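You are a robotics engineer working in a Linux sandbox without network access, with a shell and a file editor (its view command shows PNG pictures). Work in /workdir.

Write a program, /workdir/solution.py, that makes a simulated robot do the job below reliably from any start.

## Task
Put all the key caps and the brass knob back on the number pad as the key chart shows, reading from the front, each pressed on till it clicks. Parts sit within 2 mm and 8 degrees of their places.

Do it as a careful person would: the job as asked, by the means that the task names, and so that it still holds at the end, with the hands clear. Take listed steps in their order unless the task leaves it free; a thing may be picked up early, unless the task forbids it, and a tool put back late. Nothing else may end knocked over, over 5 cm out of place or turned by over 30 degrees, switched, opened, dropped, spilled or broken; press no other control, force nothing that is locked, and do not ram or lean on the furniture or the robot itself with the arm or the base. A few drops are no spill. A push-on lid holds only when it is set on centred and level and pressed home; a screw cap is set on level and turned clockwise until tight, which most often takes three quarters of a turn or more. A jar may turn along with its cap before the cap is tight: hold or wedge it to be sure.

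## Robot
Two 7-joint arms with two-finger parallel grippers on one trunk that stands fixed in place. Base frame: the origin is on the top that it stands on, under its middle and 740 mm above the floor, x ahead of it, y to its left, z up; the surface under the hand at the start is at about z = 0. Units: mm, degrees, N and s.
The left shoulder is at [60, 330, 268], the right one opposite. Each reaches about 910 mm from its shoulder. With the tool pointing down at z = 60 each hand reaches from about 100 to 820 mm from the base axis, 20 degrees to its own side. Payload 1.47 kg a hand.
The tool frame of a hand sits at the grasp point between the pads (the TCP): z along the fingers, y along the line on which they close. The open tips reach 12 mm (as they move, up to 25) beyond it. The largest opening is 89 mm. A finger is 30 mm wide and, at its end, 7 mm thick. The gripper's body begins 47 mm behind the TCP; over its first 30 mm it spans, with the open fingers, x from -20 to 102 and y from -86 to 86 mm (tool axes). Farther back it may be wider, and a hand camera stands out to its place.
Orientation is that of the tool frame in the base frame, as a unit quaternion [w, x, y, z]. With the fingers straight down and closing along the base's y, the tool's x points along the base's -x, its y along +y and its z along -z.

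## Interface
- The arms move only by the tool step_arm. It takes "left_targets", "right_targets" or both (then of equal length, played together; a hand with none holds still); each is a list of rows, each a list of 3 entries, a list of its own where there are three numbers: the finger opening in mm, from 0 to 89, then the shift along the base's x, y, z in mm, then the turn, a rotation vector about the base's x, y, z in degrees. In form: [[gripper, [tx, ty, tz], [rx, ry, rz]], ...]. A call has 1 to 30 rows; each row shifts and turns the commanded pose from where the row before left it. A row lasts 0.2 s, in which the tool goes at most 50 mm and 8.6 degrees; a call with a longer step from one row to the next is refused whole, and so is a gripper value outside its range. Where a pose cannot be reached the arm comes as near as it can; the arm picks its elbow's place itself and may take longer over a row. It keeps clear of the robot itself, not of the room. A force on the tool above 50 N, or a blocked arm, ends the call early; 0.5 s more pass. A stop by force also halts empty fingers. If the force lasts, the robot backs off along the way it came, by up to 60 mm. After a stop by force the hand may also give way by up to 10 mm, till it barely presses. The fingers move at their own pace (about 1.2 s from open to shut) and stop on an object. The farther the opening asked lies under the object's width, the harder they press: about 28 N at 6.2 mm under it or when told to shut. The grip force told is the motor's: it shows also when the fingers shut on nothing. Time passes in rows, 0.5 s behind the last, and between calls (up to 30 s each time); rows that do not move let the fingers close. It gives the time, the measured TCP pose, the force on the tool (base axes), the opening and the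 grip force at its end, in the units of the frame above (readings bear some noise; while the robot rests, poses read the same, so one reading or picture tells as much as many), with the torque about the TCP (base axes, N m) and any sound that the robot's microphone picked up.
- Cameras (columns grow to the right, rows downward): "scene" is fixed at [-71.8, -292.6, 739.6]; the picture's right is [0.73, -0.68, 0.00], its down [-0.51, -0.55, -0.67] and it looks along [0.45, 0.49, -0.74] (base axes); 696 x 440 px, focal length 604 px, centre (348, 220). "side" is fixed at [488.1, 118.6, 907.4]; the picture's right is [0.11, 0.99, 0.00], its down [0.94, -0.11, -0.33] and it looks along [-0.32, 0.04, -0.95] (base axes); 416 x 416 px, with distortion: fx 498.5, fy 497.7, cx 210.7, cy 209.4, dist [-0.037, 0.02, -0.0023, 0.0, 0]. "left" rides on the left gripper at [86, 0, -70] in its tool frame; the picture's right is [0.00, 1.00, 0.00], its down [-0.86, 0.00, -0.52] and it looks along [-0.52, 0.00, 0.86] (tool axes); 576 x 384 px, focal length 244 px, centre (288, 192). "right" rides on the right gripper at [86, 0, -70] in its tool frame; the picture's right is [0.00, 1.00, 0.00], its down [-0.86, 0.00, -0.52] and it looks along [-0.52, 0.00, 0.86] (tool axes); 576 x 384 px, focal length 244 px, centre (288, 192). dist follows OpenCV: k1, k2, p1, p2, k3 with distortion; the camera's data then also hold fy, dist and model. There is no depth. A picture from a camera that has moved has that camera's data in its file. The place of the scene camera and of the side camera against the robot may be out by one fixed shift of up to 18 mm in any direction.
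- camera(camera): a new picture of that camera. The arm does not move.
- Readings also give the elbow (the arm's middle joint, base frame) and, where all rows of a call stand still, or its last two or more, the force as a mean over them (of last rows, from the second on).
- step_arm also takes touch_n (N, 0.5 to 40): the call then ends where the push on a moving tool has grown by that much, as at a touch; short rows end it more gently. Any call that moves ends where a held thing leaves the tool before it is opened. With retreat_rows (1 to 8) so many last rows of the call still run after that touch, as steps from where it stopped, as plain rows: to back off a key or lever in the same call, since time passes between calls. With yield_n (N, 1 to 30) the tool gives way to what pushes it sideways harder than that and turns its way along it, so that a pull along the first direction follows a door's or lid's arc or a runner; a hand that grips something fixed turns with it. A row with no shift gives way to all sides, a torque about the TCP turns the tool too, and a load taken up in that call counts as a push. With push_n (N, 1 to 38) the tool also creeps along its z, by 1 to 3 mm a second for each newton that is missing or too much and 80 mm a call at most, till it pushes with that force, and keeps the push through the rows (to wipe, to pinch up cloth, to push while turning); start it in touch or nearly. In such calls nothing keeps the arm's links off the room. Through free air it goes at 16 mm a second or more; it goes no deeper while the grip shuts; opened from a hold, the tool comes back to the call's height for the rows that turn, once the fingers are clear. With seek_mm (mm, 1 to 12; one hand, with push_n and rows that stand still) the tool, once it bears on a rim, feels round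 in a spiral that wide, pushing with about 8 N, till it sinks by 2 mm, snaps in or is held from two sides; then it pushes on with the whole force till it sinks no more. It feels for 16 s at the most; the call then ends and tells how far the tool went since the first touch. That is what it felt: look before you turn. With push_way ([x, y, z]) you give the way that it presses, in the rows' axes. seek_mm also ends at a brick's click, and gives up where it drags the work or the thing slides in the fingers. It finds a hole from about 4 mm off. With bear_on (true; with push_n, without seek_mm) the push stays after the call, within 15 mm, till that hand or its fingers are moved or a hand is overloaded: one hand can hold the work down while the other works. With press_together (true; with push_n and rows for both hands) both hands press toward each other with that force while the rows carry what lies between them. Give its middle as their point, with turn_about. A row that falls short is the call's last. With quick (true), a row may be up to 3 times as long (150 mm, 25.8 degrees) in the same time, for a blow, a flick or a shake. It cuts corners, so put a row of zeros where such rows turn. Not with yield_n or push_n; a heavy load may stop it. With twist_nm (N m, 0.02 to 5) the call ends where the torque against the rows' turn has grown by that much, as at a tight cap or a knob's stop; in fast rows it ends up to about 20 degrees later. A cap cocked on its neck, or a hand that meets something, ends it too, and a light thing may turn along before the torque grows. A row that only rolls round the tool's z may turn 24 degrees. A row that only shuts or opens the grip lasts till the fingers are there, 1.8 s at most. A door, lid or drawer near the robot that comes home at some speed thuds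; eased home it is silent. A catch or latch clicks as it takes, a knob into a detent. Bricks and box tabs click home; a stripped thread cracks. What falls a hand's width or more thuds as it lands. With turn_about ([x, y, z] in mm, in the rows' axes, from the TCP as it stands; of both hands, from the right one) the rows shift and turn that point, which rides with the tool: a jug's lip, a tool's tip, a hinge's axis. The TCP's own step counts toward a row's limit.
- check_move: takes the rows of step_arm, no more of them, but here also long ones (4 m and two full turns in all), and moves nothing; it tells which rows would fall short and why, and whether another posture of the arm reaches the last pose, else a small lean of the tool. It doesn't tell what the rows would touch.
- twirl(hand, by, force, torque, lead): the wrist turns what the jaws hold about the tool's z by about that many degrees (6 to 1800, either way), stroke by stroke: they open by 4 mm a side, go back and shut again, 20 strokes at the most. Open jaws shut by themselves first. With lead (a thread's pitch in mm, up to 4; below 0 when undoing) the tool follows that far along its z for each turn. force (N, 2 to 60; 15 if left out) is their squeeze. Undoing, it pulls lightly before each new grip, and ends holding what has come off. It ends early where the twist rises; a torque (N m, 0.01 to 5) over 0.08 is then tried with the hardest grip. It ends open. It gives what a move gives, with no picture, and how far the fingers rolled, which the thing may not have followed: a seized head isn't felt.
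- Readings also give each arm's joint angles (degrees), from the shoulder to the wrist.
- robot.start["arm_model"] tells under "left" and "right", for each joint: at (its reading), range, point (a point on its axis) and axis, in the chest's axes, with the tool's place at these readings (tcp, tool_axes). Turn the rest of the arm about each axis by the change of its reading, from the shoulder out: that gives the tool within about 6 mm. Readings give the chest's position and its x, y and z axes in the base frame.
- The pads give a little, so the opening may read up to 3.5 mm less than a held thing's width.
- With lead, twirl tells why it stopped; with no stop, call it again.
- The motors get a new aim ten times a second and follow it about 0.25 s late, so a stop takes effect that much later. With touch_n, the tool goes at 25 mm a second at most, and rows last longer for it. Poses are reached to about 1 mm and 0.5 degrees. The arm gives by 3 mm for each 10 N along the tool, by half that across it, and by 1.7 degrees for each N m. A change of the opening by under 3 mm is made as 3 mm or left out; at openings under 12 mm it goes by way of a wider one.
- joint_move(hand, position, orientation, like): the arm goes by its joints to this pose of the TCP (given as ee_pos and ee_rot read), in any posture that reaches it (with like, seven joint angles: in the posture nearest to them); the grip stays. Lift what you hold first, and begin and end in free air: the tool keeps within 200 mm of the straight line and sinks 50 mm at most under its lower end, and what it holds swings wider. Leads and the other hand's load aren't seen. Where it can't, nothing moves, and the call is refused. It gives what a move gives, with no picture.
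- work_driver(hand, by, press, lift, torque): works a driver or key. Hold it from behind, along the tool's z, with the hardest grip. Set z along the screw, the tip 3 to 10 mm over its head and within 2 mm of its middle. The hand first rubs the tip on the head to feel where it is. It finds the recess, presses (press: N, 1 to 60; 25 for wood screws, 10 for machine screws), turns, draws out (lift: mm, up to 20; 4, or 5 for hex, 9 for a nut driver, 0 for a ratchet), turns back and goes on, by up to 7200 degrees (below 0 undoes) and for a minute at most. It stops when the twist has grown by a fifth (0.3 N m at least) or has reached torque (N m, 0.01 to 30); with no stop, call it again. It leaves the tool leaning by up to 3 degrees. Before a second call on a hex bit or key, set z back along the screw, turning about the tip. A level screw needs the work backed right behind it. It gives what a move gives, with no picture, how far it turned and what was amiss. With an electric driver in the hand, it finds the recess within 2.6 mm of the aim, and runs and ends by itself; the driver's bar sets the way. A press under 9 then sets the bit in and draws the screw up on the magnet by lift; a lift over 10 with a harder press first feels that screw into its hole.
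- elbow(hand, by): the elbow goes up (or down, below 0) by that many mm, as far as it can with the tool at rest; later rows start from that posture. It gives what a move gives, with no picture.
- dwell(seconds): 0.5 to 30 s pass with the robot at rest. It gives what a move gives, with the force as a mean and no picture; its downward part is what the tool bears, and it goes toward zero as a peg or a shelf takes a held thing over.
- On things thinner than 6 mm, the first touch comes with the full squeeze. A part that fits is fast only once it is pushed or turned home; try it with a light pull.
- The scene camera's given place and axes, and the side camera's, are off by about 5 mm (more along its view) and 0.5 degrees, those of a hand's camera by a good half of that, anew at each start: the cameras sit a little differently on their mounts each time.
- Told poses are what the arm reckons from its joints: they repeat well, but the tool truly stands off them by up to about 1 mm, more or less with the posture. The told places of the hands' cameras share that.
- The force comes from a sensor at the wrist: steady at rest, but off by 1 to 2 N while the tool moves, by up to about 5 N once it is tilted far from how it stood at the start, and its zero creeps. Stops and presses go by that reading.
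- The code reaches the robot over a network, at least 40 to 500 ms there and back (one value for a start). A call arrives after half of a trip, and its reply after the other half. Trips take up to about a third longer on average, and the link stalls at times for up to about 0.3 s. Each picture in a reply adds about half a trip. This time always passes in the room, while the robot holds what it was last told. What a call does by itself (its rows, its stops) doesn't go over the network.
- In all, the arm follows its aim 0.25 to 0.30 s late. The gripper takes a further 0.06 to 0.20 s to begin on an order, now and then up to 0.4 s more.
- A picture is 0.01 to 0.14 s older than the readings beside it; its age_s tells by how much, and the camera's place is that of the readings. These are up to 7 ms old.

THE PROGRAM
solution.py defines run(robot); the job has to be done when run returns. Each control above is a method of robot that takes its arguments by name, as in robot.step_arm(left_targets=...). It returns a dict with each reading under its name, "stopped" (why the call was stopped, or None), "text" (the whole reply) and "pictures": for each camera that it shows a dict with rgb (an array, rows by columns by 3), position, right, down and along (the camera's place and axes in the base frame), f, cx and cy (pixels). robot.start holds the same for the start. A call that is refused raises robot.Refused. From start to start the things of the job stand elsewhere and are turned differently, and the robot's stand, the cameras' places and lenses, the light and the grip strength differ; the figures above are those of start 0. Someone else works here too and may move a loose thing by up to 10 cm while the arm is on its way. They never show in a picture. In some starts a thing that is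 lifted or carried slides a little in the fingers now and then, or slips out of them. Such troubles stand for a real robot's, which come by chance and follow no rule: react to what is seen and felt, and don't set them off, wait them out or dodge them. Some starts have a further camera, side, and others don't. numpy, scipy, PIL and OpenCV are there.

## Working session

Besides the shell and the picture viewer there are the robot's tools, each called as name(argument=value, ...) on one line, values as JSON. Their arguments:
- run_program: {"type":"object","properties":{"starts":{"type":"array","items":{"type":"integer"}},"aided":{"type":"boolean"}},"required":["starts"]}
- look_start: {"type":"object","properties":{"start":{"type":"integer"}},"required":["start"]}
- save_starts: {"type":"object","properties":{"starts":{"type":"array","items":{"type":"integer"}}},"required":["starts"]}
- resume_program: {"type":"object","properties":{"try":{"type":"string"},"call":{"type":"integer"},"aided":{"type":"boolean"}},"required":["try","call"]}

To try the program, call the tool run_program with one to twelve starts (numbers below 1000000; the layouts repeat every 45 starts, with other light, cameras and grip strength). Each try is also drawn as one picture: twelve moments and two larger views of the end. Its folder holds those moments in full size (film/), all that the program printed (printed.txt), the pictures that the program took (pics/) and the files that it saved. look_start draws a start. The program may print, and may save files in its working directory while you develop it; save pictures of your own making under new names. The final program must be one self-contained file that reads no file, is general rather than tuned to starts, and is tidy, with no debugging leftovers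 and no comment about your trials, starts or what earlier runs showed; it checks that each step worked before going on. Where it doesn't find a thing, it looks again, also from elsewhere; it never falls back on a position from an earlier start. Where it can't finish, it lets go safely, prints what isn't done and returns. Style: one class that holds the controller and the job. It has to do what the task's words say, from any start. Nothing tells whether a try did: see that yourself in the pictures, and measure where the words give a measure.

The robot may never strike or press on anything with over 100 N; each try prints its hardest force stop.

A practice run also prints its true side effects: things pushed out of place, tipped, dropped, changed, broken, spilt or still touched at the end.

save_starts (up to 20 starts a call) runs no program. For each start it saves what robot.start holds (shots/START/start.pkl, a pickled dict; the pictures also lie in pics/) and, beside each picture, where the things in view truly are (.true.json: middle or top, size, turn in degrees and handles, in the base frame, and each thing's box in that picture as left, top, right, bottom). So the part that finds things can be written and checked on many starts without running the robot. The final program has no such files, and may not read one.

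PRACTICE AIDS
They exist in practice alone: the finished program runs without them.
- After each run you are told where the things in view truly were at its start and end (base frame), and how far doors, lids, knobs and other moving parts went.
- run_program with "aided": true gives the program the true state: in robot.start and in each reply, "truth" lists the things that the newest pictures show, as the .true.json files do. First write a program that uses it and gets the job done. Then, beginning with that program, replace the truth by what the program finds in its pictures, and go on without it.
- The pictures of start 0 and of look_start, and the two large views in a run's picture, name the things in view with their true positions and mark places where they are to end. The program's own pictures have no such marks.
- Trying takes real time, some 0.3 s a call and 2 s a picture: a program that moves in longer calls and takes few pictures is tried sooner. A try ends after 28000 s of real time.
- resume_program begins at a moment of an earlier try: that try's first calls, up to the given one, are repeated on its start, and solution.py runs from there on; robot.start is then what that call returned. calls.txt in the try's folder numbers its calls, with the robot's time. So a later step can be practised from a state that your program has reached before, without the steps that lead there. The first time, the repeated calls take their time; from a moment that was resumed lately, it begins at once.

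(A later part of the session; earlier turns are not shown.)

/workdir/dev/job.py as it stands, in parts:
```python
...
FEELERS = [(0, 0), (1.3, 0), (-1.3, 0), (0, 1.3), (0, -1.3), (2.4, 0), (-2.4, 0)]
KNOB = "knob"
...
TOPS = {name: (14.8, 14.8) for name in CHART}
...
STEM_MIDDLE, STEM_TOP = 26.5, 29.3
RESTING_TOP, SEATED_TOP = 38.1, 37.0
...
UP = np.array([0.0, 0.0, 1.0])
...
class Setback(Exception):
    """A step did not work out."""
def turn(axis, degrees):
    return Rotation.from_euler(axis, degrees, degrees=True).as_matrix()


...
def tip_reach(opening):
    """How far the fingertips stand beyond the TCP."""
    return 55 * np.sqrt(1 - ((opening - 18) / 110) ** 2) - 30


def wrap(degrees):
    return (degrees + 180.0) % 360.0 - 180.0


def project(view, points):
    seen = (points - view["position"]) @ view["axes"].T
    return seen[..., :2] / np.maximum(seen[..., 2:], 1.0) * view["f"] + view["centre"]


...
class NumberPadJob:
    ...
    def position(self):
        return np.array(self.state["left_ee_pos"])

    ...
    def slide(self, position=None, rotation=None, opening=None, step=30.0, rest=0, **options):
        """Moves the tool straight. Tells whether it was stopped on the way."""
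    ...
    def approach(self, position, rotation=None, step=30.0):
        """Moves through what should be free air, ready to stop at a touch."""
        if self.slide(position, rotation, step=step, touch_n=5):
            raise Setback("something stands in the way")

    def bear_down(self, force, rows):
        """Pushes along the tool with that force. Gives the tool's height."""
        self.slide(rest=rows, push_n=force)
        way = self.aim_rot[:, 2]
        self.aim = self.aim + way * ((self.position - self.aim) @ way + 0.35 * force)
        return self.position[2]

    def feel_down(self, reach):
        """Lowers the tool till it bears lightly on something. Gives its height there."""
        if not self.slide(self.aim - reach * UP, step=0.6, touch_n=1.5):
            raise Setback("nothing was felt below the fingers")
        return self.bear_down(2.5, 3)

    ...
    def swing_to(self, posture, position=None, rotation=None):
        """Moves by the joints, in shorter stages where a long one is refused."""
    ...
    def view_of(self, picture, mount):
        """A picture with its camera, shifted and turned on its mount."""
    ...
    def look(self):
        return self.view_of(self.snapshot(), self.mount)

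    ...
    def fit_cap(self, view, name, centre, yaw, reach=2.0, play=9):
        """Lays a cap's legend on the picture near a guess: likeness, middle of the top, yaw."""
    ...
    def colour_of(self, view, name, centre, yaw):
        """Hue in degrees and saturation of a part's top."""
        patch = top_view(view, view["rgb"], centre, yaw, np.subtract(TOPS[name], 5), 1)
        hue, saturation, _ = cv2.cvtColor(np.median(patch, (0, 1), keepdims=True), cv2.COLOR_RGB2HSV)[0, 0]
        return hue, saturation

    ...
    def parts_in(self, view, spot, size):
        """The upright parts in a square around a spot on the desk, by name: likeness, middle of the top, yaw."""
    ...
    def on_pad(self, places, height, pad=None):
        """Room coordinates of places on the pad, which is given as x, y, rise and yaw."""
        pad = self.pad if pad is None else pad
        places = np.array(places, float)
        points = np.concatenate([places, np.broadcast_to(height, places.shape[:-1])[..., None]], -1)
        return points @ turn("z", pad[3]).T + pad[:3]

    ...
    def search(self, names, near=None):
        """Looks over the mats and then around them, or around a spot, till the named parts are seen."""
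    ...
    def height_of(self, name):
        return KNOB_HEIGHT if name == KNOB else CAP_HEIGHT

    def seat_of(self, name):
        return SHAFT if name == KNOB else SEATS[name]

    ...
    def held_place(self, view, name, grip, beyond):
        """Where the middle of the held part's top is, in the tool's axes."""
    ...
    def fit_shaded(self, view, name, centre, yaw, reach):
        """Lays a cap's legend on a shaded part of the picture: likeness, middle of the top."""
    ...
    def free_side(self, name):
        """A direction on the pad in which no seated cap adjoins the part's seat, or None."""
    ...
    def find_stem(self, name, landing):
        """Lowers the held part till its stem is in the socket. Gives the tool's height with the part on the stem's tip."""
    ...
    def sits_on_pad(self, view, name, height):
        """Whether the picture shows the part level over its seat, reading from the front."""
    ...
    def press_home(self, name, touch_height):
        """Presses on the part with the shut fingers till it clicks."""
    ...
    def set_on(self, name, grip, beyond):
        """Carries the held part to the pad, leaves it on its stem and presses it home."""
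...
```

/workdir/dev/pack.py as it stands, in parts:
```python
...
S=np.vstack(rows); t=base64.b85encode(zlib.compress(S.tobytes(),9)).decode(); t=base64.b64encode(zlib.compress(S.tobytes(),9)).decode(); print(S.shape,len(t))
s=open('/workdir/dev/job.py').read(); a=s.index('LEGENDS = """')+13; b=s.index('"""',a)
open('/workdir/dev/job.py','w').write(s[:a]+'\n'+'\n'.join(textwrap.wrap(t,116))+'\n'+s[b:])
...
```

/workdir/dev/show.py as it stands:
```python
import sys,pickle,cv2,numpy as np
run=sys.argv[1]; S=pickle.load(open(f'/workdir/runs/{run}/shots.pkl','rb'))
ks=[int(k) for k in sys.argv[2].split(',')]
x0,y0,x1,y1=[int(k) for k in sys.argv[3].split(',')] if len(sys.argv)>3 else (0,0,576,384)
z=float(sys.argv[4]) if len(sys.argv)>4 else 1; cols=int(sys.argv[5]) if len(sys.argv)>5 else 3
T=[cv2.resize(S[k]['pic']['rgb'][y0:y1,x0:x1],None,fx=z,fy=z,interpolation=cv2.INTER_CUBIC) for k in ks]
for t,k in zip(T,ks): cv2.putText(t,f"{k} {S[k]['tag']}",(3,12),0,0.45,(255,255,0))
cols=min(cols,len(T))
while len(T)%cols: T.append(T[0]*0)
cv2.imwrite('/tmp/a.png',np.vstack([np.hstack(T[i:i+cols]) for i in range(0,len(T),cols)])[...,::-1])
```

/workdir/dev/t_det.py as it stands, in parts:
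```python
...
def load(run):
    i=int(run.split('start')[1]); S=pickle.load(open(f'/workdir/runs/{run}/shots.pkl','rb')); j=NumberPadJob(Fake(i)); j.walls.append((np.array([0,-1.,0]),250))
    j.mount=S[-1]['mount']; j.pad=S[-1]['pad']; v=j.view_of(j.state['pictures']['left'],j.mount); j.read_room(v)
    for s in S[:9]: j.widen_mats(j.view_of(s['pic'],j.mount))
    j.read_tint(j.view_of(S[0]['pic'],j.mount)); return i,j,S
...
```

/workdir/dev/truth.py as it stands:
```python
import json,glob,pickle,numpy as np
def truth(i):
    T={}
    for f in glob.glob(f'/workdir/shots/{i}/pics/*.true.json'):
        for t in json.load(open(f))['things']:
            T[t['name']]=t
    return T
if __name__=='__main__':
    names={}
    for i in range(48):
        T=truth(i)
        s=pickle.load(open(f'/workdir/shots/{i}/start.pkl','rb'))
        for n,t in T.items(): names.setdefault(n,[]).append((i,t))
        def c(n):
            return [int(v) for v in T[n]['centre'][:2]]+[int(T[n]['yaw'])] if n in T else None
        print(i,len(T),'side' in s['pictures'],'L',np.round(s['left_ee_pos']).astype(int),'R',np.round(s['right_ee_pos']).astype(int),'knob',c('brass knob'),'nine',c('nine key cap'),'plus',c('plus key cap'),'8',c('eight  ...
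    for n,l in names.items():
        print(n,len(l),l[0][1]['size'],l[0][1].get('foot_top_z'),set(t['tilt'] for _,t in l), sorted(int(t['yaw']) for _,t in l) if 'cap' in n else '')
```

run_program(starts=[3], aided=true)

```text
start 3: the program ran to its end; ended at 1759 s after 1247 calls; force stops 0; side effects: none; picture: runs/024_start3/film.png
truly, at the start (base frame, mm): brass knob middle [271.0, -29.0, 12.0], turned 90.0 degrees; lock key cap middle [299.0, 375.0, 10.0], turned 46.0 degrees; divide key cap middle [334.0, 26.0, 10.0], turned -8.0 degrees; times key cap middle [384.0, 335.0, 10.0], turned -77.0 degrees; minus key cap middle [403.0, 17.0, 10.0], turned -85.0 degrees; seven key cap middle [337.0, -29.0, 10.0], turned -180.0 degrees; eight key cap middle [403.0, -29.0, 10.0], turned 0.0 degrees; nine key cap middle [378.0, 389.0, 10.0], turned 100.0 degrees; plus key cap middle [245.0, 350.0, 10.0], turned -77.0 degrees; four key cap middle [255.0, 305.0, 10.0], turned -71.0 degrees; five key cap middle [271.0, 17.0, 10.0], turned -80.0 degrees; six key cap middle [320.0, 320.0, 10.0], turned -65.0 degrees; one key cap middle [324.0, 63.0, 10.0], turned -140.0 degrees; two key cap middle [395.0, 290.0, 10.0], turned -85.0 degrees; three key cap middle [403.0, 63.0, 10.0], turned -102.0 degrees; enter key cap middle [271.0, 63.0, 10.0], turned -90.0 degrees
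truly, at the end (base frame, mm): brass knob middle [389.0, 134.0, 30.0], turned -179.0 degrees; lock key cap middle [264.0, 54.0, 10.0], turned -90.0 degrees; divide key cap middle [362.0, 172.0, 31.0], turned -90.0 degrees; times key cap middle [363.0, 153.0, 32.0], turned -90.0 degrees; minus key cap middle [362.0, 134.0, 31.0], turned -89.0 degrees; seven key cap middle [343.0, 191.0, 31.0], turned -89.0 degrees; eight key cap middle [343.0, 172.0, 31.0], turned -90.0 degrees; nine key cap middle [343.0, 153.0, 31.0], turned -94.0 degrees; plus key cap middle [334.0, 134.0, 31.0], turned -90.0 degrees; four key cap middle [324.0, 191.0, 31.0], turned -90.0 degrees; five key cap middle [324.0, 172.0, 32.0], turned -90.0 degrees; six key cap middle [324.0, 153.0, 31.0], turned -89.0 degrees; one key cap middle [305.0, 191.0, 31.0], turned -91.0 degrees; two key cap middle [324.0, 54.0, 10.0], turned -90.0 degrees; three key cap middle [384.0, 54.0, 10.0], turned -90.0 degrees; enter key cap middle [296.0, 134.0, 31.0], turned -90.0 degrees
[36] calib [  0.01  -2.21  -0.97   0.14  -0.08  -0.03 324.74 163.86   0.32] [ 0.14  0.24 -0.06 -0.06] 0.43 [17, 16, 17, 17, 17, 17, 17, 17]
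found 18
[44] lock: there is no room to take it
[44] lock: there is no room to take it
[389] eight: it did not go onto its stem
[442] eight: it did not go onto its stem
[563] two: it did not go onto its stem
[617] two: it did not go onto its stem
[672] three: it did not go onto its stem
[728] three: it did not go onto its stem
[795] lock: it is no longer where it was seen
[894] two: it did not go onto its stem
[947] two: it did not go onto its stem
[1000] three: it did not go onto its stem
[1053] three: it did not go onto its stem
[1109] lock: it did not go onto its stem
[1162] two: it did not go onto its stem
[1215] three: it did not go onto its stem
not done ['lock', 'two', 'three']
min room 9 calls 1247 t 1758.7
```

```bash
cd /workdir; cat > dev/brief.py <<'E'
import sys,re
out=[]
for l in open(f'/workdir/runs/{sys.argv[1]}/log.txt'):
    m=re.search(r'(\d+) (step_|joint|PICTURE|REFUSED)',l)
    if m: n=m.group(1); l=l[:m.start()]
    l=re.sub(r'\s+',' ',l.strip()).replace('[ ','[').replace(' ]',']').replace('. ',' ').replace('.]',']')
    if not l: continue
    if ' grip ' in l: out.append(f'\n#{n}')
    l=re.sub(r'(press .*) \[.*',r'\1',l); l=re.sub(r'^pad (\d+) (.*\]).*',r'pad\2',l)
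    out.append(l.replace('opening ','').replace('sunk ','s').replace('depth ','d'))
print(' '.join(out))
E
python dev/brief.py 024_start3 | head -30 | cut -c1-400
```

```text
calib [0.01 -2.21 -0.97 0.14 -0.08 -0.03 324.74 163.86 0.32] [0.14 0.24 -0.06 -0.06] 0.43 [17, 16, 17, 17, 17, 17, 17, 17] 
#44 lock grip None 4.0 lock: there is no room to take it 
#44 lock grip None 4.0 lock: there is no room to take it 
#44 divide grip [0 0 0 -90] 0.22 top 15.84 d2.12 15.0 [-0.07 -0.07 22.86] pad[-0.26 -0.31 -0.46 0.09] held 0.93 [0.39 0.27] tilt 3.3 15.0 perched 0.26 [0.2 -0.2] s2.9 [0.1 0.4] sits divide 0.95 [0.2 -0.1] press 18 1.3 1 
#77 times grip [0 0 0 -90] 0.43 top 15.64 d1.82 15.3 [-0.08 0.46 23.16] pad[-0.27 -0.21 -0.52 -0.01] held 0.94 [-0.22 0.26] tilt 1.9 15.0 perched -0.18 [-0 -0.5] s3.3 [-0.2 0.6] sits times 0.94 [0.4 0.1] press 18 -0.5 1 
#110 minus grip [0 0 0 -90] 0.37 top 15.44 d2.92 15.6 [-0.39 0.04 22.06] pad[-0.07 0.11 -0.52 0.1] held 0.92 [-1.72 0.4] tilt 2.2 15.6 perched -0.08 [0.3 -0.2] s2.2 [-0.3 0.8] sits minus 0.94 [0.4 0] press 18 -0.2 0 press 28 0.0 0 press 38 0.4 1 
#144 four grip [0 0 0 -90] 0.57 top 15.94 d2.22 15.3 [0.24 -0.02 22.76] pad[0.42 0.05 -0.09 -0.03] held 0.93 [0.52 0.2] tilt -0.4 15.3 perched -0.31 [0.4 -0.4] s3.2 [0 0.4] sits four 0.93 [0.4 -0.1] press 18 1.3 1 
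#174 five grip [0 0 0 -90] 0.19 top 15.84 d2.02 15.0 [0.37 0.02 22.96] pad[-0.12 -0.24 -0.07 0.06] held 0.93 [0.73 0.01] tilt 0.1 14.3 perched -0.03 [0.1 -0.8] s3.1 [0.3 0.4] sits five 0.92 [0.4 0] press 18 0.4 1 
#207 six grip [0 0 0 -89] 0.11 top 15.84 d2.22 15.0 [-0.28 -0.37 22.76] pad[0.28 -0.09 0.09 -0.09] held 0.95 [0.2 0.31] tilt 0.4 15.0 perched -0.39 [0.4 -0.4] s2.0 [0 0.4] sits six 0.93 [0.1 0.4] press 18 0.1 0 press 28 0.3 0 press 38 0.7 1 
#242 zero grip [0 0 0 -90] 0.21 top 16.04 d2.82 15.3 [0.21 0.18 22.16] pad[0.35 -0.37 -0.15 -0.05] held 0.94 [0.5 0.36] tilt -0.3 15.3 perched 0.15 [0.4 -0.4] s2.3 [0.5 0.5] sits zero 0.96 [0.1 0.8] press 18 1.4 1 
#272 dot grip [180 0 0 90] 0.11 top 15.84 d2.52 15.3 [0.28 -0.25 22.46] pad[0.01 0.19 -0.06 0.01] held 0.91 [0.59 0.16] tilt 4.1 15.3 perched -0.14 [0.4 -0.3] s3.1 [0.4 -0.1] sits dot 0.91 [0.3 -0.2] press 18 1.0 1 
#302 seven grip [90 0 0 0] 0.39 top 15.44 d1.72 15.0 [-0.03 -0.1 23.26] pad[0.29 -0.27 -0.61 -0.16] held 0.87 [-1.1 -0.07] tilt -0.2 15.0 perched 0.21 [0.9 -0.2] s1.2 [-0.3 0.3] sits seven 0.93 [-0.7 0.2] press 18 1.0 1 
#335 eight grip [0 0 0 -90] 0.56 top 15.44 d2.42 15.3 [0.24 -0 22.56] pad[-0.14 0.51 -0.58 0.09] held 0.94 [0.19 0.1] tilt 0.2 15.3 perched 0.18 [0.3 0.2] s0.5 [-0.3 0.8] s0.6 [1.5 0.6] s0.4 [-1.5 0.4] s0.5 [0.1 1.5] s0.5 [-0.2 -1.1] s0.4 [2.3 0.6] s0.0 [-2.6 0.3] eight: it did not go onto its stem 
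#389 eight grip [0 0 0 -90] 0.17 top 15.54 d2.32 15.0 [0.16 0.02 22.66] pad[-0.3 0.64 -0.66 -0.02] held 0.93 [0.41 0.02] tilt 1.4 15.0 perched 0.36 [0.1 0.1] s0.7 [-0.1 0.4] s0.6 [1.3 0.5] s0.6 [-1 0.3] s0.8 [-0.4 1.1] s0.7 [0 -1] s0.5 [2 -0.1] s-0.2 [-2.3 0.1] eight: it did not go onto its stem 
#442 nine grip [0 0 0 -90] 0.94 top 15.74 d1.72 15.0 [0.45 -0.09 23.26] pad[0.5 0.04 -0.54 -0] held 0.92 [0.33 0.13] tilt -0.4 15.0 perched 0.44 [-0.1 0.2] s1.4 [0.2 0.7] sits nine 0.91 [-0.2 0.5] press 18 1.5 1 
#477 one grip [0 0 0 -90] 0.4 top 16.04 d2.32 15.0 [0.47 0.02 22.66] pad[-0.05 0.05 -0.37 0.08] held 0.91 [-0.33 0.23] tilt -0.3 15.0 perched 0.87 [0.7 -0.2] s1.4 [0.2 0.6] sits one 0.91 [0.1 0.4] press 18 1.9 1 
#510 two grip [0 0 0 -90] 0.32 top 15.84 d2.42 15.3 [0.49 -0.38 22.56] pad[0.08 0.06 -0.65 0.01] held 0.9 [1 0.24] tilt 1.2 15.3 perched 0.55 [0.6 -0.3] s0.5 [-0.4 0.3] s0.7 [1 0.2] s-0.1 [-2.2 0.7] s0.4 [-0.2 1.5] s0.7 [0.2 -1.3] s0.6 [2.1 -0.7] s-0.3 [-2.4 -0.2] two: it did not go onto its stem 
#563 two grip [0 0 0 -90] 0.26 top 15.84 d2.82 15.6 [0.21 0.11 22.16] pad[-0.5 0.45 -0.54 -0.27] held 0.92 [0.42 0.52] tilt 1.5 15.6 perched 0.24 [0.1 -0.4] s0.0 [-0 0.6] s-0.1 [1 0.2] s0.1 [-1.8 0.4] s-0.1 [-0.6 1.8] s0.0 [-0.4 -1] s-0.2 [1.6 0.2] s-0.2 [-2.6 -0.2] two: it did not go onto its stem 
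#617 three grip [0 0 0 -90] 0.3 top 15.74 d2.32 15.3 [0.13 -0.23 22.66] pad[-0.71 0.2 -0.61 0.11] held 0.91 [0.38 -0.13] tilt 0.8 15.0 perched 0.51 [0.2 -0.5] s0.5 [-0.5 0.2] s0.6 [1 0] s-0.1 [-2 0.3] s0.6 [-0.8 1.3] s0.9 [-0.2 -1] s0.4 [1.8 -0.1] s-0.1 [-2.6 0.1] three: it did not go onto its stem 
#672 three grip [0 0 0 -90] 0.23 top 15.44 d2.02 15.3 [-0.26 -0.06 22.96] pad[0.27 -0.02 -0.54 0.04] held 0.94 [-0.06 -0.01] tilt 0.3 15.3 perched 0.04 [0.4 -1] s0.8 [-0.5 -0.2] s0.4 [1.2 0.3] s0.4 [-1.5 0.5] s0.5 [-0.8 1.5] s0.7 [-0.5 -0.7] s0.7 [1.9 0.1] s-0.1 [-2.8 0.5] three: it did not go onto its stem 
#728 plus grip [270 0 0 180] 3.35 top 15.84 d1.92 15.0 [-0.32 0.01 23.06] pad[-0.01 -0.42 -0.75 -0.06] held 0.87 [-0.3 0.34] tilt 0.3 15.0 perched 0.45 [0.2 -0.2] s1.9 [0.2 0] sits plus 0.94 [0.3 -0.3] press 18 0.9 1 
#762 enter grip [90 0 0 0] 0.17 top 16.24 d2.62 15.3 [0.41 0.57 22.36] pad[0.32 -0.28 -0.22 0.02] held 0.79 [0.5 0.14] tilt -0.3 15.3 perched 0.02 [1.4 -0.2] s1.4 [-0.4 -0.5] sits enter 0.86 [0 -0.7] press 18 1.1 1 
#792 lock grip None 4.0 
#792 lock grip [0 0 -10 -90] 0.96 lock: it is no longer where it was seen 
#798 lock grip None 4.0 
#798 lock grip [0 0 -10 -90] 0.96 top 15.71 d4.0 16.7 [-1.06 0.06 21.09] 
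#815 eight grip [0 0 0 -90] 0.16 top 15.84 d2.82 15.6 [-0.04 -0.14 22.16] pad[0.26 -0.75 -0.45 0.67] held 0.92 [-0.13 0.37] tilt 0.2 15.6 perched 0.55 [-0.1 -0.4] sits eight 0.94 [0 0.4] press 18 0.45 1 
#841 two grip [0 0 0 -89] 0.13 top 16.04 d2.82 15.6 [0.29 0.13 22.16] pad[-0.19 0.28 -0.42 0.01] held 0.92 [0.19 0.3] tilt 0.9 15.6 perched 0.12 [0.3 -0] s0.0 [-0.4 0.3] s0.1 [1 0.4] s-0.2 [-2 0.2] s-0.1 [-0.6 1.1] s-0.1 [-0.3 -1.2] s0.0 [1.8 -0.1] s-0.3 [-2.8 -0.4] two: it did not go onto its stem 
#894 two grip [0 0 0 -89] 0.09 top 16.04 d2.52 15.3 [0.61 0.01 22.46] pad[-0.47 0.53 -0.39 -0.3] held 0.93 [0.71 0.22] tilt 0.7 15.3 perched 0.19 [0.5 -0.3] s0.3 [-0 0.1] s0.3 [1.3 0.2] s0.2 [-1.9 0.1] s0.4 [-0.5 1.2] s0.6 [-0.4 -1.3] s0.3 [1.5 -0.3] s-0.1 [-3.4 -0.3] two: it did not go onto its stem 
#947 three grip [0 0 0 -89] 0.21 top 15.94 d2.92 15.6 [-0.12 -0.14 22.06] pad[-0.19 0.19 -0.43 -0.29] held 0.91 [-0.25 0.12] tilt -1.1 15.6 perched 0.43 [-0.4 -0.4] s0.0 [-0.3 -0.3] s0.2 [0.8 0.1] s0.1 [-1.9 0.4] s0.0 [-0.9 1.1] s0.0 [-0.7 -1.4] s0.1 [1.5 -0.6] s0.1 [-2.3 -0.4] three: it did not go onto its stem 
```

```bash
cd /workdir && grep -E "^(14[4-9]|15[0-9]|16[0-9]|17[0-5]) |  (15|16|17)[0-9] " runs/024_start3/log.txt | sed 's/ q \[.*cl \[[^]]*\]//' | cut -c1-130; python dev/brief.py 024_start3 | tail -5 | cut -c1-420 | grep -v "two\|three"; ls -la --time-style=full-iso runs/024_start3 runs/023_start3 runs/023_start30 | grep -E "start.pkl|log.txt"; nproc; uptime
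```

```text
5 joint t 15.3 [326.1, 171.2, 150.2] F [0.1, -0.1, 0.0] op 0.0 17.8 
7 step_ t 16.6 [350.9, 172.2, 71.5] F [0.0, -0.2, -0.4] op 0.0 18.1 
9 step_ t 18.4 [325.7, 171.1, 59.5] F [0.2, 0.0, 0.0] op 0.0 17.5 
10 step_ t 21.5 [326.6, 171.2, 53.8] F [0.3, -0.1, 0.1] op 0.0 17.2 ['stopped in row 12 (left hand): touch']
11 step_ t 22.9 [326.8, 171.1, 53.7] F [-0.2, 0.4, 2.9] op 0.0 18.1 
12 step_ t 24.1 [326.0, 171.4, 104.3] F [0.2, -0.2, -0.1] op 0.0 17.5 
144 step_ t 218.6 [362.5, 135.3, 102.5] F [0.2, -0.1, -0.4] op 0.0 22.9 
145 joint t 220.9 [255.3, 304.8, 105.8] F [0.0, -0.1, -0.2] op 0.0 23.0 
146 step_ t 221.7 [255.2, 304.3, 86.4] F [0.0, -0.1, -0.1] op 0.0 22.7 
147 PICTURE 22 pick four
148 step_ t 224.3 [255.0, 304.9, 44.0] F [0.1, -0.2, -0.1] op 0.0 22.3 
149 step_ t 226.6 [255.2, 305.3, 40.3] F [0.3, -0.2, 0.3] op 0.0 21.8 ['stopped in row 9 (left hand): touch']
150 step_ t 228.0 [255.2, 305.3, 40.2] F [-0.6, 0.1, 3.6] op 0.0 22.5 
151 step_ t 228.8 [255.3, 305.3, 43.6] F [0.1, 0.0, -0.4] op 0.0 22.9 
152 step_ t 230.3 [255.4, 305.3, 43.5] F [0.1, 0.0, -0.4] op 24.8 0.1 
153 step_ t 232.3 [255.4, 305.5, 38.7] F [0.2, -0.1, -0.1] op 24.8 0.1 
154 step_ t 233.9 [255.4, 305.5, 38.7] F [0.1, 0.0, -0.2] op 15.3 17.2 
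155 step_ t 235.1 [255.5, 304.0, 106.2] F [0.1, -0.2, -0.3] op 15.3 18.0 
156 joint t 236.8 [324.6, 127.9, 105.0] F [-0.2, 0.3, -0.2] op 15.3 17.9 
157 step_ t 237.7 [324.3, 127.8, 80.1] F [0.1, 0.0, -0.3] op 15.3 17.2 
158 PICTURE 23 set_on four
159 step_ t 239.1 [320.3, 191.5, 79.9] F [0.0, -0.2, -0.3] op 15.3 17.7 
160 step_ t 240.2 [320.5, 191.3, 67.1] F [0.1, 0.0, -0.2] op 15.3 16.7 
161 step_ t 242.5 [320.8, 191.2, 63.7] F [0.2, -0.1, 0.1] op 15.3 17.6 ['stopped in row 9 (left hand): touch']
162 step_ t 243.9 [321.0, 191.1, 63.7] F [-0.2, 0.1, 2.8] op 15.3 17.1 
164 step_ t 246.0 [324.1, 191.0, 65.6] F [0.1, 0.0, -0.4] op 15.3 17.6 
165 step_ t 248.5 [324.7, 191.4, 61.1] F [0.2, -0.1, -0.4] op 15.3 17.3 ['stopped in row 10 (left hand): touch']
166 step_ t 249.9 [324.5, 191.6, 60.5] F [0.8, 1.6, 3.1] op 15.3 17.4 
167 step_ t 251.3 [324.7, 191.4, 59.4] F [0.2, 0.1, -0.1] op 22.1 0.0 
168 step_ t 252.2 [324.7, 191.4, 76.4] F [0.3, -0.3, -0.4] op 22.1 0.1 
169 step_ t 253.4 [324.3, 166.0, 76.1] F [0.1, 0.0, -0.3] op 0.0 21.2 
170 PICTURE 24 set_on four
171 step_ t 254.3 [323.9, 191.6, 75.9] F [0.1, 0.1, -0.4] op 0.0 21.9 
172 step_ t 255.4 [324.8, 192.1, 63.1] F [0.1, -0.1, -0.1] op 0.0 21.5 
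173 step_ t 257.4 [325.2, 191.8, 60.7] F [-2.8, 2.4, 20.1] op 0.0 21.8 ['heard: snap']
174 step_ t 258.5 [324.9, 191.8, 105.0] F [0.0, -0.3, -0.4] op 0.0 21.1 
175 joint t 260.8 [270.7, 16.2, 105.5] F [0.4, 0.0, -0.5] op 0.0 21.8 
243 joint t 351.7 [264.8, 266.5, 105.9] F [0.1, 0.1, -0.2] op 0.0 22.5 
244 step_ t 352.5 [264.5, 266.2, 86.0] F [0.1, 0.0, -0.2] op 0.0 22.5 
246 step_ t 355.1 [264.3, 266.2, 44.5] F [0.3, 0.1, -0.1] op 0.0 22.1 
247 step_ t 357.5 [264.8, 266.5, 40.4] F [0.2, 0.1, 0.3] op 0.0 22.5 ['stopped in row 9 (left hand): touch']
248 step_ t 358.9 [264.9, 266.5, 40.3] F [-0.5, 0.2, 3.6] op 0.0 22.0 
249 step_ t 359.7 [264.5, 266.1, 43.9] F [0.2, 0.1, -0.5] op 0.0 22.0 
250 step_ t 361.1 [264.6, 266.1, 43.8] F [0.2, 0.2, -0.4] op 24.8 0.1 
251 step_ t 363.1 [264.6, 266.5, 38.3] F [0.3, -0.1, -0.3] op 24.8 0.1 
252 step_ t 365.0 [264.6, 266.5, 38.2] F [0.2, 0.0, -0.5] op 15.3 18.0 
253 step_ t 367.0 [264.9, 266.8, 104.9] F [0.3, 0.1, -0.4] op 15.3 17.5 
445 joint t 633.1 [376.9, 389.2, 105.7] F [0.4, 0.2, -0.3] op 25.2 0.0 
446 step_ t 634.0 [376.6, 388.2, 86.0] F [0.4, -0.2, -0.4] op 0.0 19.3 
448 step_ t 636.5 [377.6, 388.7, 44.2] F [0.4, 0.2, -0.5] op 0.0 22.3 
449 step_ t 639.0 [377.4, 388.9, 40.1] F [0.4, 0.0, 0.1] op 0.0 21.8 ['stopped in row 9 (left hand): touch']
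450 step_ t 640.4 [377.4, 389.0, 40.0] F [0.3, -0.1, 0.4] op 0.0 22.9 
451 step_ t 641.2 [377.2, 388.7, 44.2] F [0.5, 0.2, -0.5] op 0.0 22.0 
452 step_ t 642.6 [377.2, 388.7, 44.2] F [0.6, 0.1, -0.5] op 24.8 0.0 
453 step_ t 644.9 [377.4, 389.3, 39.0] F [0.3, -0.1, -0.3] op 24.8 0.2 
454 step_ t 645.7 [377.5, 389.2, 37.8] F [0.4, -0.1, -0.2] op 24.8 0.2 
455 step_ t 646.5 [377.5, 389.2, 37.8] F [0.3, 0.0, -0.2] op 24.8 0.1 
456 step_ t 647.3 [377.3, 389.4, 38.9] F [0.4, 0.0, -0.4] op 24.8 0.2 
457 step_ t 649.7 [377.3, 389.4, 39.0] F [0.3, 0.1, -0.3] op 15.0 27.7 
458 step_ t 651.1 [377.3, 388.5, 107.5] F [0.6, 0.1, -0.6] op 15.0 27.8 
730 joint t 1031.0 [244.6, 348.7, 106.1] F [0.9, -0.1, -0.2] op 25.2 0.0 
731 step_ t 1032.4 [244.6, 348.9, 86.8] F [0.5, 0.0, -0.1] op 0.0 22.2 
733 step_ t 1035.2 [245.3, 349.5, 43.8] F [0.6, 0.1, -0.2] op 0.0 22.1 
734 step_ t 1037.7 [245.3, 349.5, 40.2] F [0.8, -0.1, 0.4] op 0.0 22.2 ['stopped in row 10 (left hand): touch']
735 step_ t 1039.1 [245.3, 349.5, 40.1] F [0.0, -0.1, 3.6] op 0.0 21.3 
736 step_ t 1039.9 [245.4, 349.5, 44.2] F [0.5, -0.2, -0.3] op 0.0 22.1 
737 step_ t 1041.3 [245.3, 349.5, 44.2] F [0.7, -0.1, -0.3] op 24.8 0.0 
738 step_ t 1043.5 [245.4, 349.6, 39.0] F [0.4, -0.1, -0.2] op 24.8 0.1 
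739 step_ t 1044.4 [245.5, 349.6, 37.7] F [0.3, -0.3, -0.1] op 24.8 0.0 
740 step_ t 1045.2 [245.5, 349.6, 37.7] F [0.4, -0.2, -0.1] op 24.8 0.1 
741 step_ t 1046.0 [245.2, 349.8, 38.9] F [0.3, 0.0, -0.3] op 24.8 0.1 
742 step_ t 1047.6 [245.2, 349.8, 38.9] F [0.5, 0.1, -0.2] op 15.0 16.8 
743 step_ t 1049.7 [244.8, 349.6, 105.5] F [0.4, -0.1, -0.2] op 15.0 17.0 
793 joint t 1117.5 [287.6, 363.1, 104.7] F [0.6, -0.5, -0.4] op 0.0 21.3 
794 step_ t 1118.3 [290.0, 365.2, 85.0] F [0.4, -0.1, 0.0] op 0.0 22.0 
796 step_ t 1119.6 [290.2, 365.7, 105.0] F [0.5, -0.1, -0.2] op 0.0 22.3 
799 joint t 1129.8 [287.3, 362.6, 104.4] F [0.6, -0.2, -0.1] op 0.0 21.3 
800 step_ t 1130.6 [289.7, 364.9, 85.4] F [0.5, 0.0, 0.1] op 0.0 21.3 
802 step_ t 1133.3 [295.0, 371.3, 44.9] F [0.6, -0.3, 0.0] op 0.0 21.4 
803 step_ t 1135.7 [295.4, 371.4, 41.0] F [0.9, -0.2, 0.5] op 0.0 22.2 ['stopped in row 9 (left hand): touch']
804 step_ t 1137.1 [295.4, 371.5, 40.9] F [0.0, -0.2, 3.5] op 0.0 22.5 
805 step_ t 1137.9 [295.3, 371.3, 44.0] F [0.5, -0.2, -0.1] op 0.0 21.7 
806 step_ t 1139.5 [295.3, 371.3, 43.9] F [0.6, -0.3, -0.2] op 24.8 0.2 
807 step_ t 1142.1 [295.0, 371.0, 36.4] F [0.8, -0.3, 0.1] op 24.8 0.0 
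808 step_ t 1143.7 [295.0, 370.9, 36.3] F [0.8, -0.4, 0.2] op 16.7 22.5 
809 step_ t 1145.0 [287.6, 362.9, 103.9] F [0.6, -0.1, -0.2] op 16.7 22.2 
#1053 lock grip [0 0 0 -89] 0.14 top 15.94 d3.42 16.0 [0.52 0.26 21.56] pad[-0.17 -0.16 -0.51 -0.28] held 0.89 [0.47 0.68] tilt -0.2 16.0 perched 0.41 [0.2 -0.2] s0.7 [-0.6 -0.1] s0.6 [0.8 0.1] s0.5 [-0.9 -0] s0.6 [-0.4 0.9] s0.3 [0.1 -0.7] s0.6 [1.9 -0.4] s-0.7 [-1 -0.5] lock: it did not go onto its stem 
#1215 knob grip [270 0 0 0] 0.33 top 19.24 d7.74 20.1 [0.03 0 17.26] pad[-0.02 0.37 -0.45 -0.03] held 0.98 [-0.79 0.31] tilt 0 20.1 perched 1.05 [-0 -0.4] s3.9 [-0.1 -0.1] sits knob 0.99 [-0.1 0] press 36 1.6 1
-rw-r--r--  1 agent agent    3832 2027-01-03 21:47:04.242057381 +0000 log.txt
-rw-r--r--  1 agent agent 2772166 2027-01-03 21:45:35.823067566 +0000 start.pkl
-rw-r--r--  1 agent agent    3966 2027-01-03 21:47:10.050057626 +0000 log.txt
-rw-r--r--  1 agent agent 2772178 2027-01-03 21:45:35.659612999 +0000 start.pkl
-rw-r--r--  1 agent agent   171656 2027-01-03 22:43:23.414199909 +0000 log.txt
-rw-r--r--  1 agent agent  2772166 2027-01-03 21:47:52.641196576 +0000 start.pkl
2
 22:45:42 up  2:01,  0 users,  load average: 0.00, 0.00, 0.00
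```

```bash
cd /workdir && grep -E "PICTURE" runs/024_start3/log.txt | sed -n '1,200p' | awk '$1>790 && $1<803 || $1>1240'; python - <<'E'
import sys; sys.path.insert(0,'/workdir/dev')
from t_det import *
i,j,S=load('024_start3')
for k,s in enumerate(S):
    if s['tag']=='pick lock':
        v=j.view_of(s['pic'],j.mount); p=np.array([299,375,16.]); f=j.fit_cap(v,'lock',p,46,3); print(k,f,project(v,f[1]),j.colour_of(v,'lock',f[1],f[2]),j.fit_shaded(v,'lock',f[1],f[2],2), list(j.parts_in(v,p[:2],70)))
E
```

```text
795 PICTURE 64 pick lock
798 PICTURE 65 search 
801 PICTURE 66 pick lock
1241 PICTURE 86 set_on knob
1247 PICTURE 87 run 
64 (np.float32(0.85977995), array([298.2827039 , 374.39110298,  16.        ]), np.float32(46.206757)) [287.16640783 196.28539763] (np.float32(20.297478), np.float32(0.043465264)) (np.float32(0.866748), array([298.27930641, 374.38252622,  16.        ])) []
66 (np.float32(0.8608396), array([297.97197771, 374.13832393,  16.        ]), np.float32(46.380287)) [286.86715442 196.78153242] (np.float32(24.497059), np.float32(0.064487614)) (np.float32(0.88078904), array([297.94994929, 374.13701396,  16.        ])) []
78 (np.float32(0.0), array([294.7986484 , 375.59046146,  16.        ]), 37.0) [  7891.15635484 -65657.81009753] (np.float32(0.0), np.float32(0.0)) (np.float32(2.8325295e-14), array([291.99774733, 375.98410243,  16.        ])) []
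```

```bash
cd /workdir && python dev/show.py 024_start3 87,64 178,50,398,270 2.6
```

```text
(no output)
```

View /tmp/a.png

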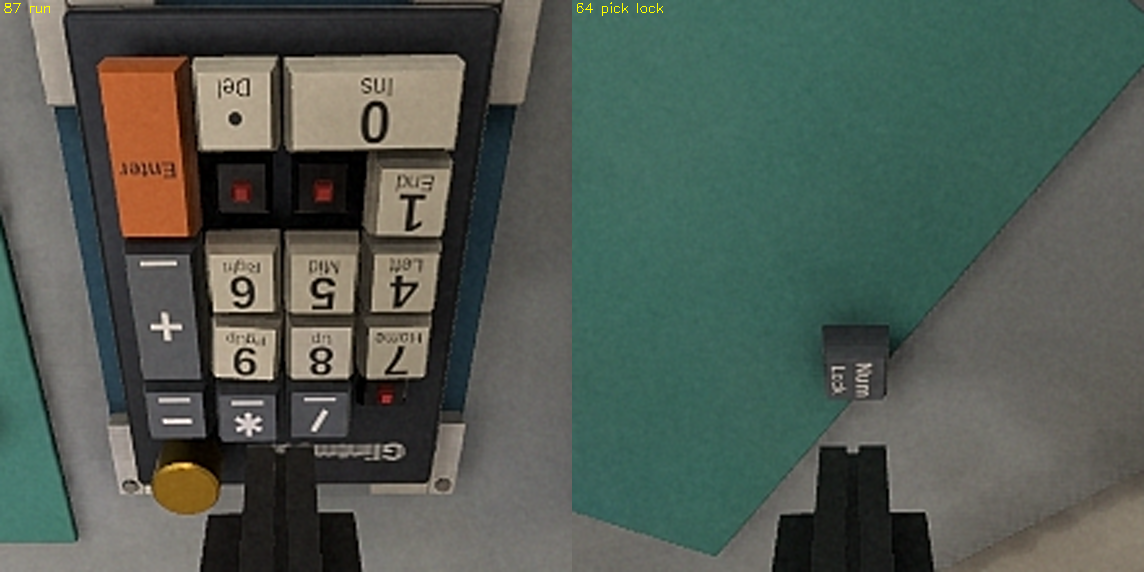

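```bash
cd /workdir && cat > dev/ed.py <<'E'
class Ed:
    def __init__(e): e.s=open('/workdir/dev/job.py').read()
    def swap(e,a,b,new):
        i=e.s.index(a); k=e.s.index(b,i+1) if b else len(e.s); e.s=e.s[:i]+new+e.s[k:]
    def rep(e,a,b):
        assert e.s.count(a)==1,(e.s.count(a),a); e.s=e.s.replace(a,b)
    def save(e): compile(e.s,'job','exec'); open('/workdir/dev/job.py','w').write(e.s)
E
cd dev && python - <<'E'
from ed import Ed
e=Ed()
e.swap("    def bear_down(","    def swing_to(",'''    def feel_down(self, reach, force=1.5):
        """Lowers the tool till it bears lightly on something. Gives its height there."""
        if not self.slide(self.aim - reach * UP, step=0.6, touch_n=force):
            raise Setback("nothing was felt below the fingers")
        return self.position[2]

    def sink_to(self, height):
        """Lowers the tool till it reads near the height; the joints move in jumps of a millimetre."""
        for _ in range(4):
            miss = height - self.position[2]
            if abs(miss) < 0.62:
                break
            self.approach(self.aim + miss * UP, step=1.0)

''')
e.rep("            self.aim = np.r_[self.aim[:2], self.position[2]]\n","")
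e.swap("    def free_side(","    def sits_on_pad(",'''    def has_neighbour(self, name):
        """Whether a seated cap stands so near the part's seat that the fingers come to rest on it."""
        gaps = (np.abs(self.seat_of(name) - self.seat_of(other)) - np.add(TOPS[name], TOPS[other])[::-1] / 2
                for other in self.seated)
        return any(gap.max() < 7 for gap in gaps)

    def lower_onto_stem(self, name, grip, held, pad):
        """Lowers the held part till its stem is in the socket, as felt or, where it cannot sink far, as seen."""
        perch = self.on_pad(self.seat_of(name), STEM_TOP + self.height_of(name), pad)
        hemmed_in = self.has_neighbour(name)
        for shift in [(0, 0)] * 3 if hemmed_in else FEELERS:
            landing = perch + self.rotation @ (np.r_[shift, 0] - held)
            self.slide(np.r_[landing[:2], self.aim[2]])
            self.approach(landing + 2.5 * UP)
            sunk = landing[2] - self.feel_down(12, force=2.2)
            print("   sunk", round(sunk, 2), np.round((self.position - landing) @ self.aim_rot, 1)[:2])
            if sunk > (2.2 if name == KNOB else 1.4):
                return
            held = self.held_place(self.look(), name, grip, held[2])
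            miss = self.position + self.rotation @ held - perch
            if hemmed_in and sunk > -1.6 and np.linalg.norm(miss[:2]) < 1.15:
                return
            self.slide(np.r_[self.aim[:2], landing[2] + 4.5])
        raise Setback("it did not go onto its stem")

''')
e.rep('''np.round((place - expected) @ turn("z", self.pad[3]), 1)[:2])''','''np.round((place - expected) @ turn("z", self.pad[3]), 1)[:2], 0 if name == KNOB else round(wrap(self.fit_cap(view, name, place, self.pad[3] - 90)[2] - self.pad[3] + 90), 1))''')
e.swap("    def press_home(","    def set_on(",'''    def press_home(self, name, pad):
        """Presses on the part with the shut fingers, ever harder, till it clicks."""
        touch = self.on_pad(self.seat_of(name), RESTING_TOP + tip_reach(0), pad)
        self.slide(np.r_[touch[:2], self.aim[2]])
        self.slide(touch + 2.5 * UP, touch_n=5)
        for depth in (10, 13, 16, 19) if name == KNOB else (5, 8, 11, 14, 17):
            at_limit = self.slide(touch - depth * UP, step=0.45, touch_n=max(1, 39 - max(0, self.state["left_wrist_force"][2])))
            print("   press", depth, round(touch[2] - self.position[2], 2), self.clicks, self.state["left_wrist_force"][2])
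            if self.clicks:
                return
            if at_limit:
                break
        raise Setback("it did not click")

''')
e.rep('''        self.pad[[0, 1, 3]] = pad[[0, 1, 3]]
''','''        self.pad[[0, 1, 3]] = pad[[0, 1, 3]]
        pad[2] = (pad[2] + self.pad[2]) / 2
''')
e.rep('''        perched_top = STEM_TOP + self.height_of(name)
        perched = self.find_stem(name, self.on_pad(self.seat_of(name), perched_top, pad) - rotation @ held)
''','''        self.lower_onto_stem(name, grip, held, pad)
''')
e.rep("self.press_home(name, perched - beyond - perched_top + RESTING_TOP + tip_reach(0))","self.press_home(name, pad)")
e.rep('LIKENESS = {"enter": 0.62, KNOB: 0.85}','LIKENESS = {"enter": 0.62, "lock": 0.82, KNOB: 0.85}')
e.rep("        self.approach(touch + 4 * UP, rotation)\n        top = place[2] + self.feel_down(11)","        self.approach(touch + 3.5 * UP, rotation)\n        top = place[2] + self.feel_down(10.5)")
e.save()
E
cd ..
```

```text
(no output)
```

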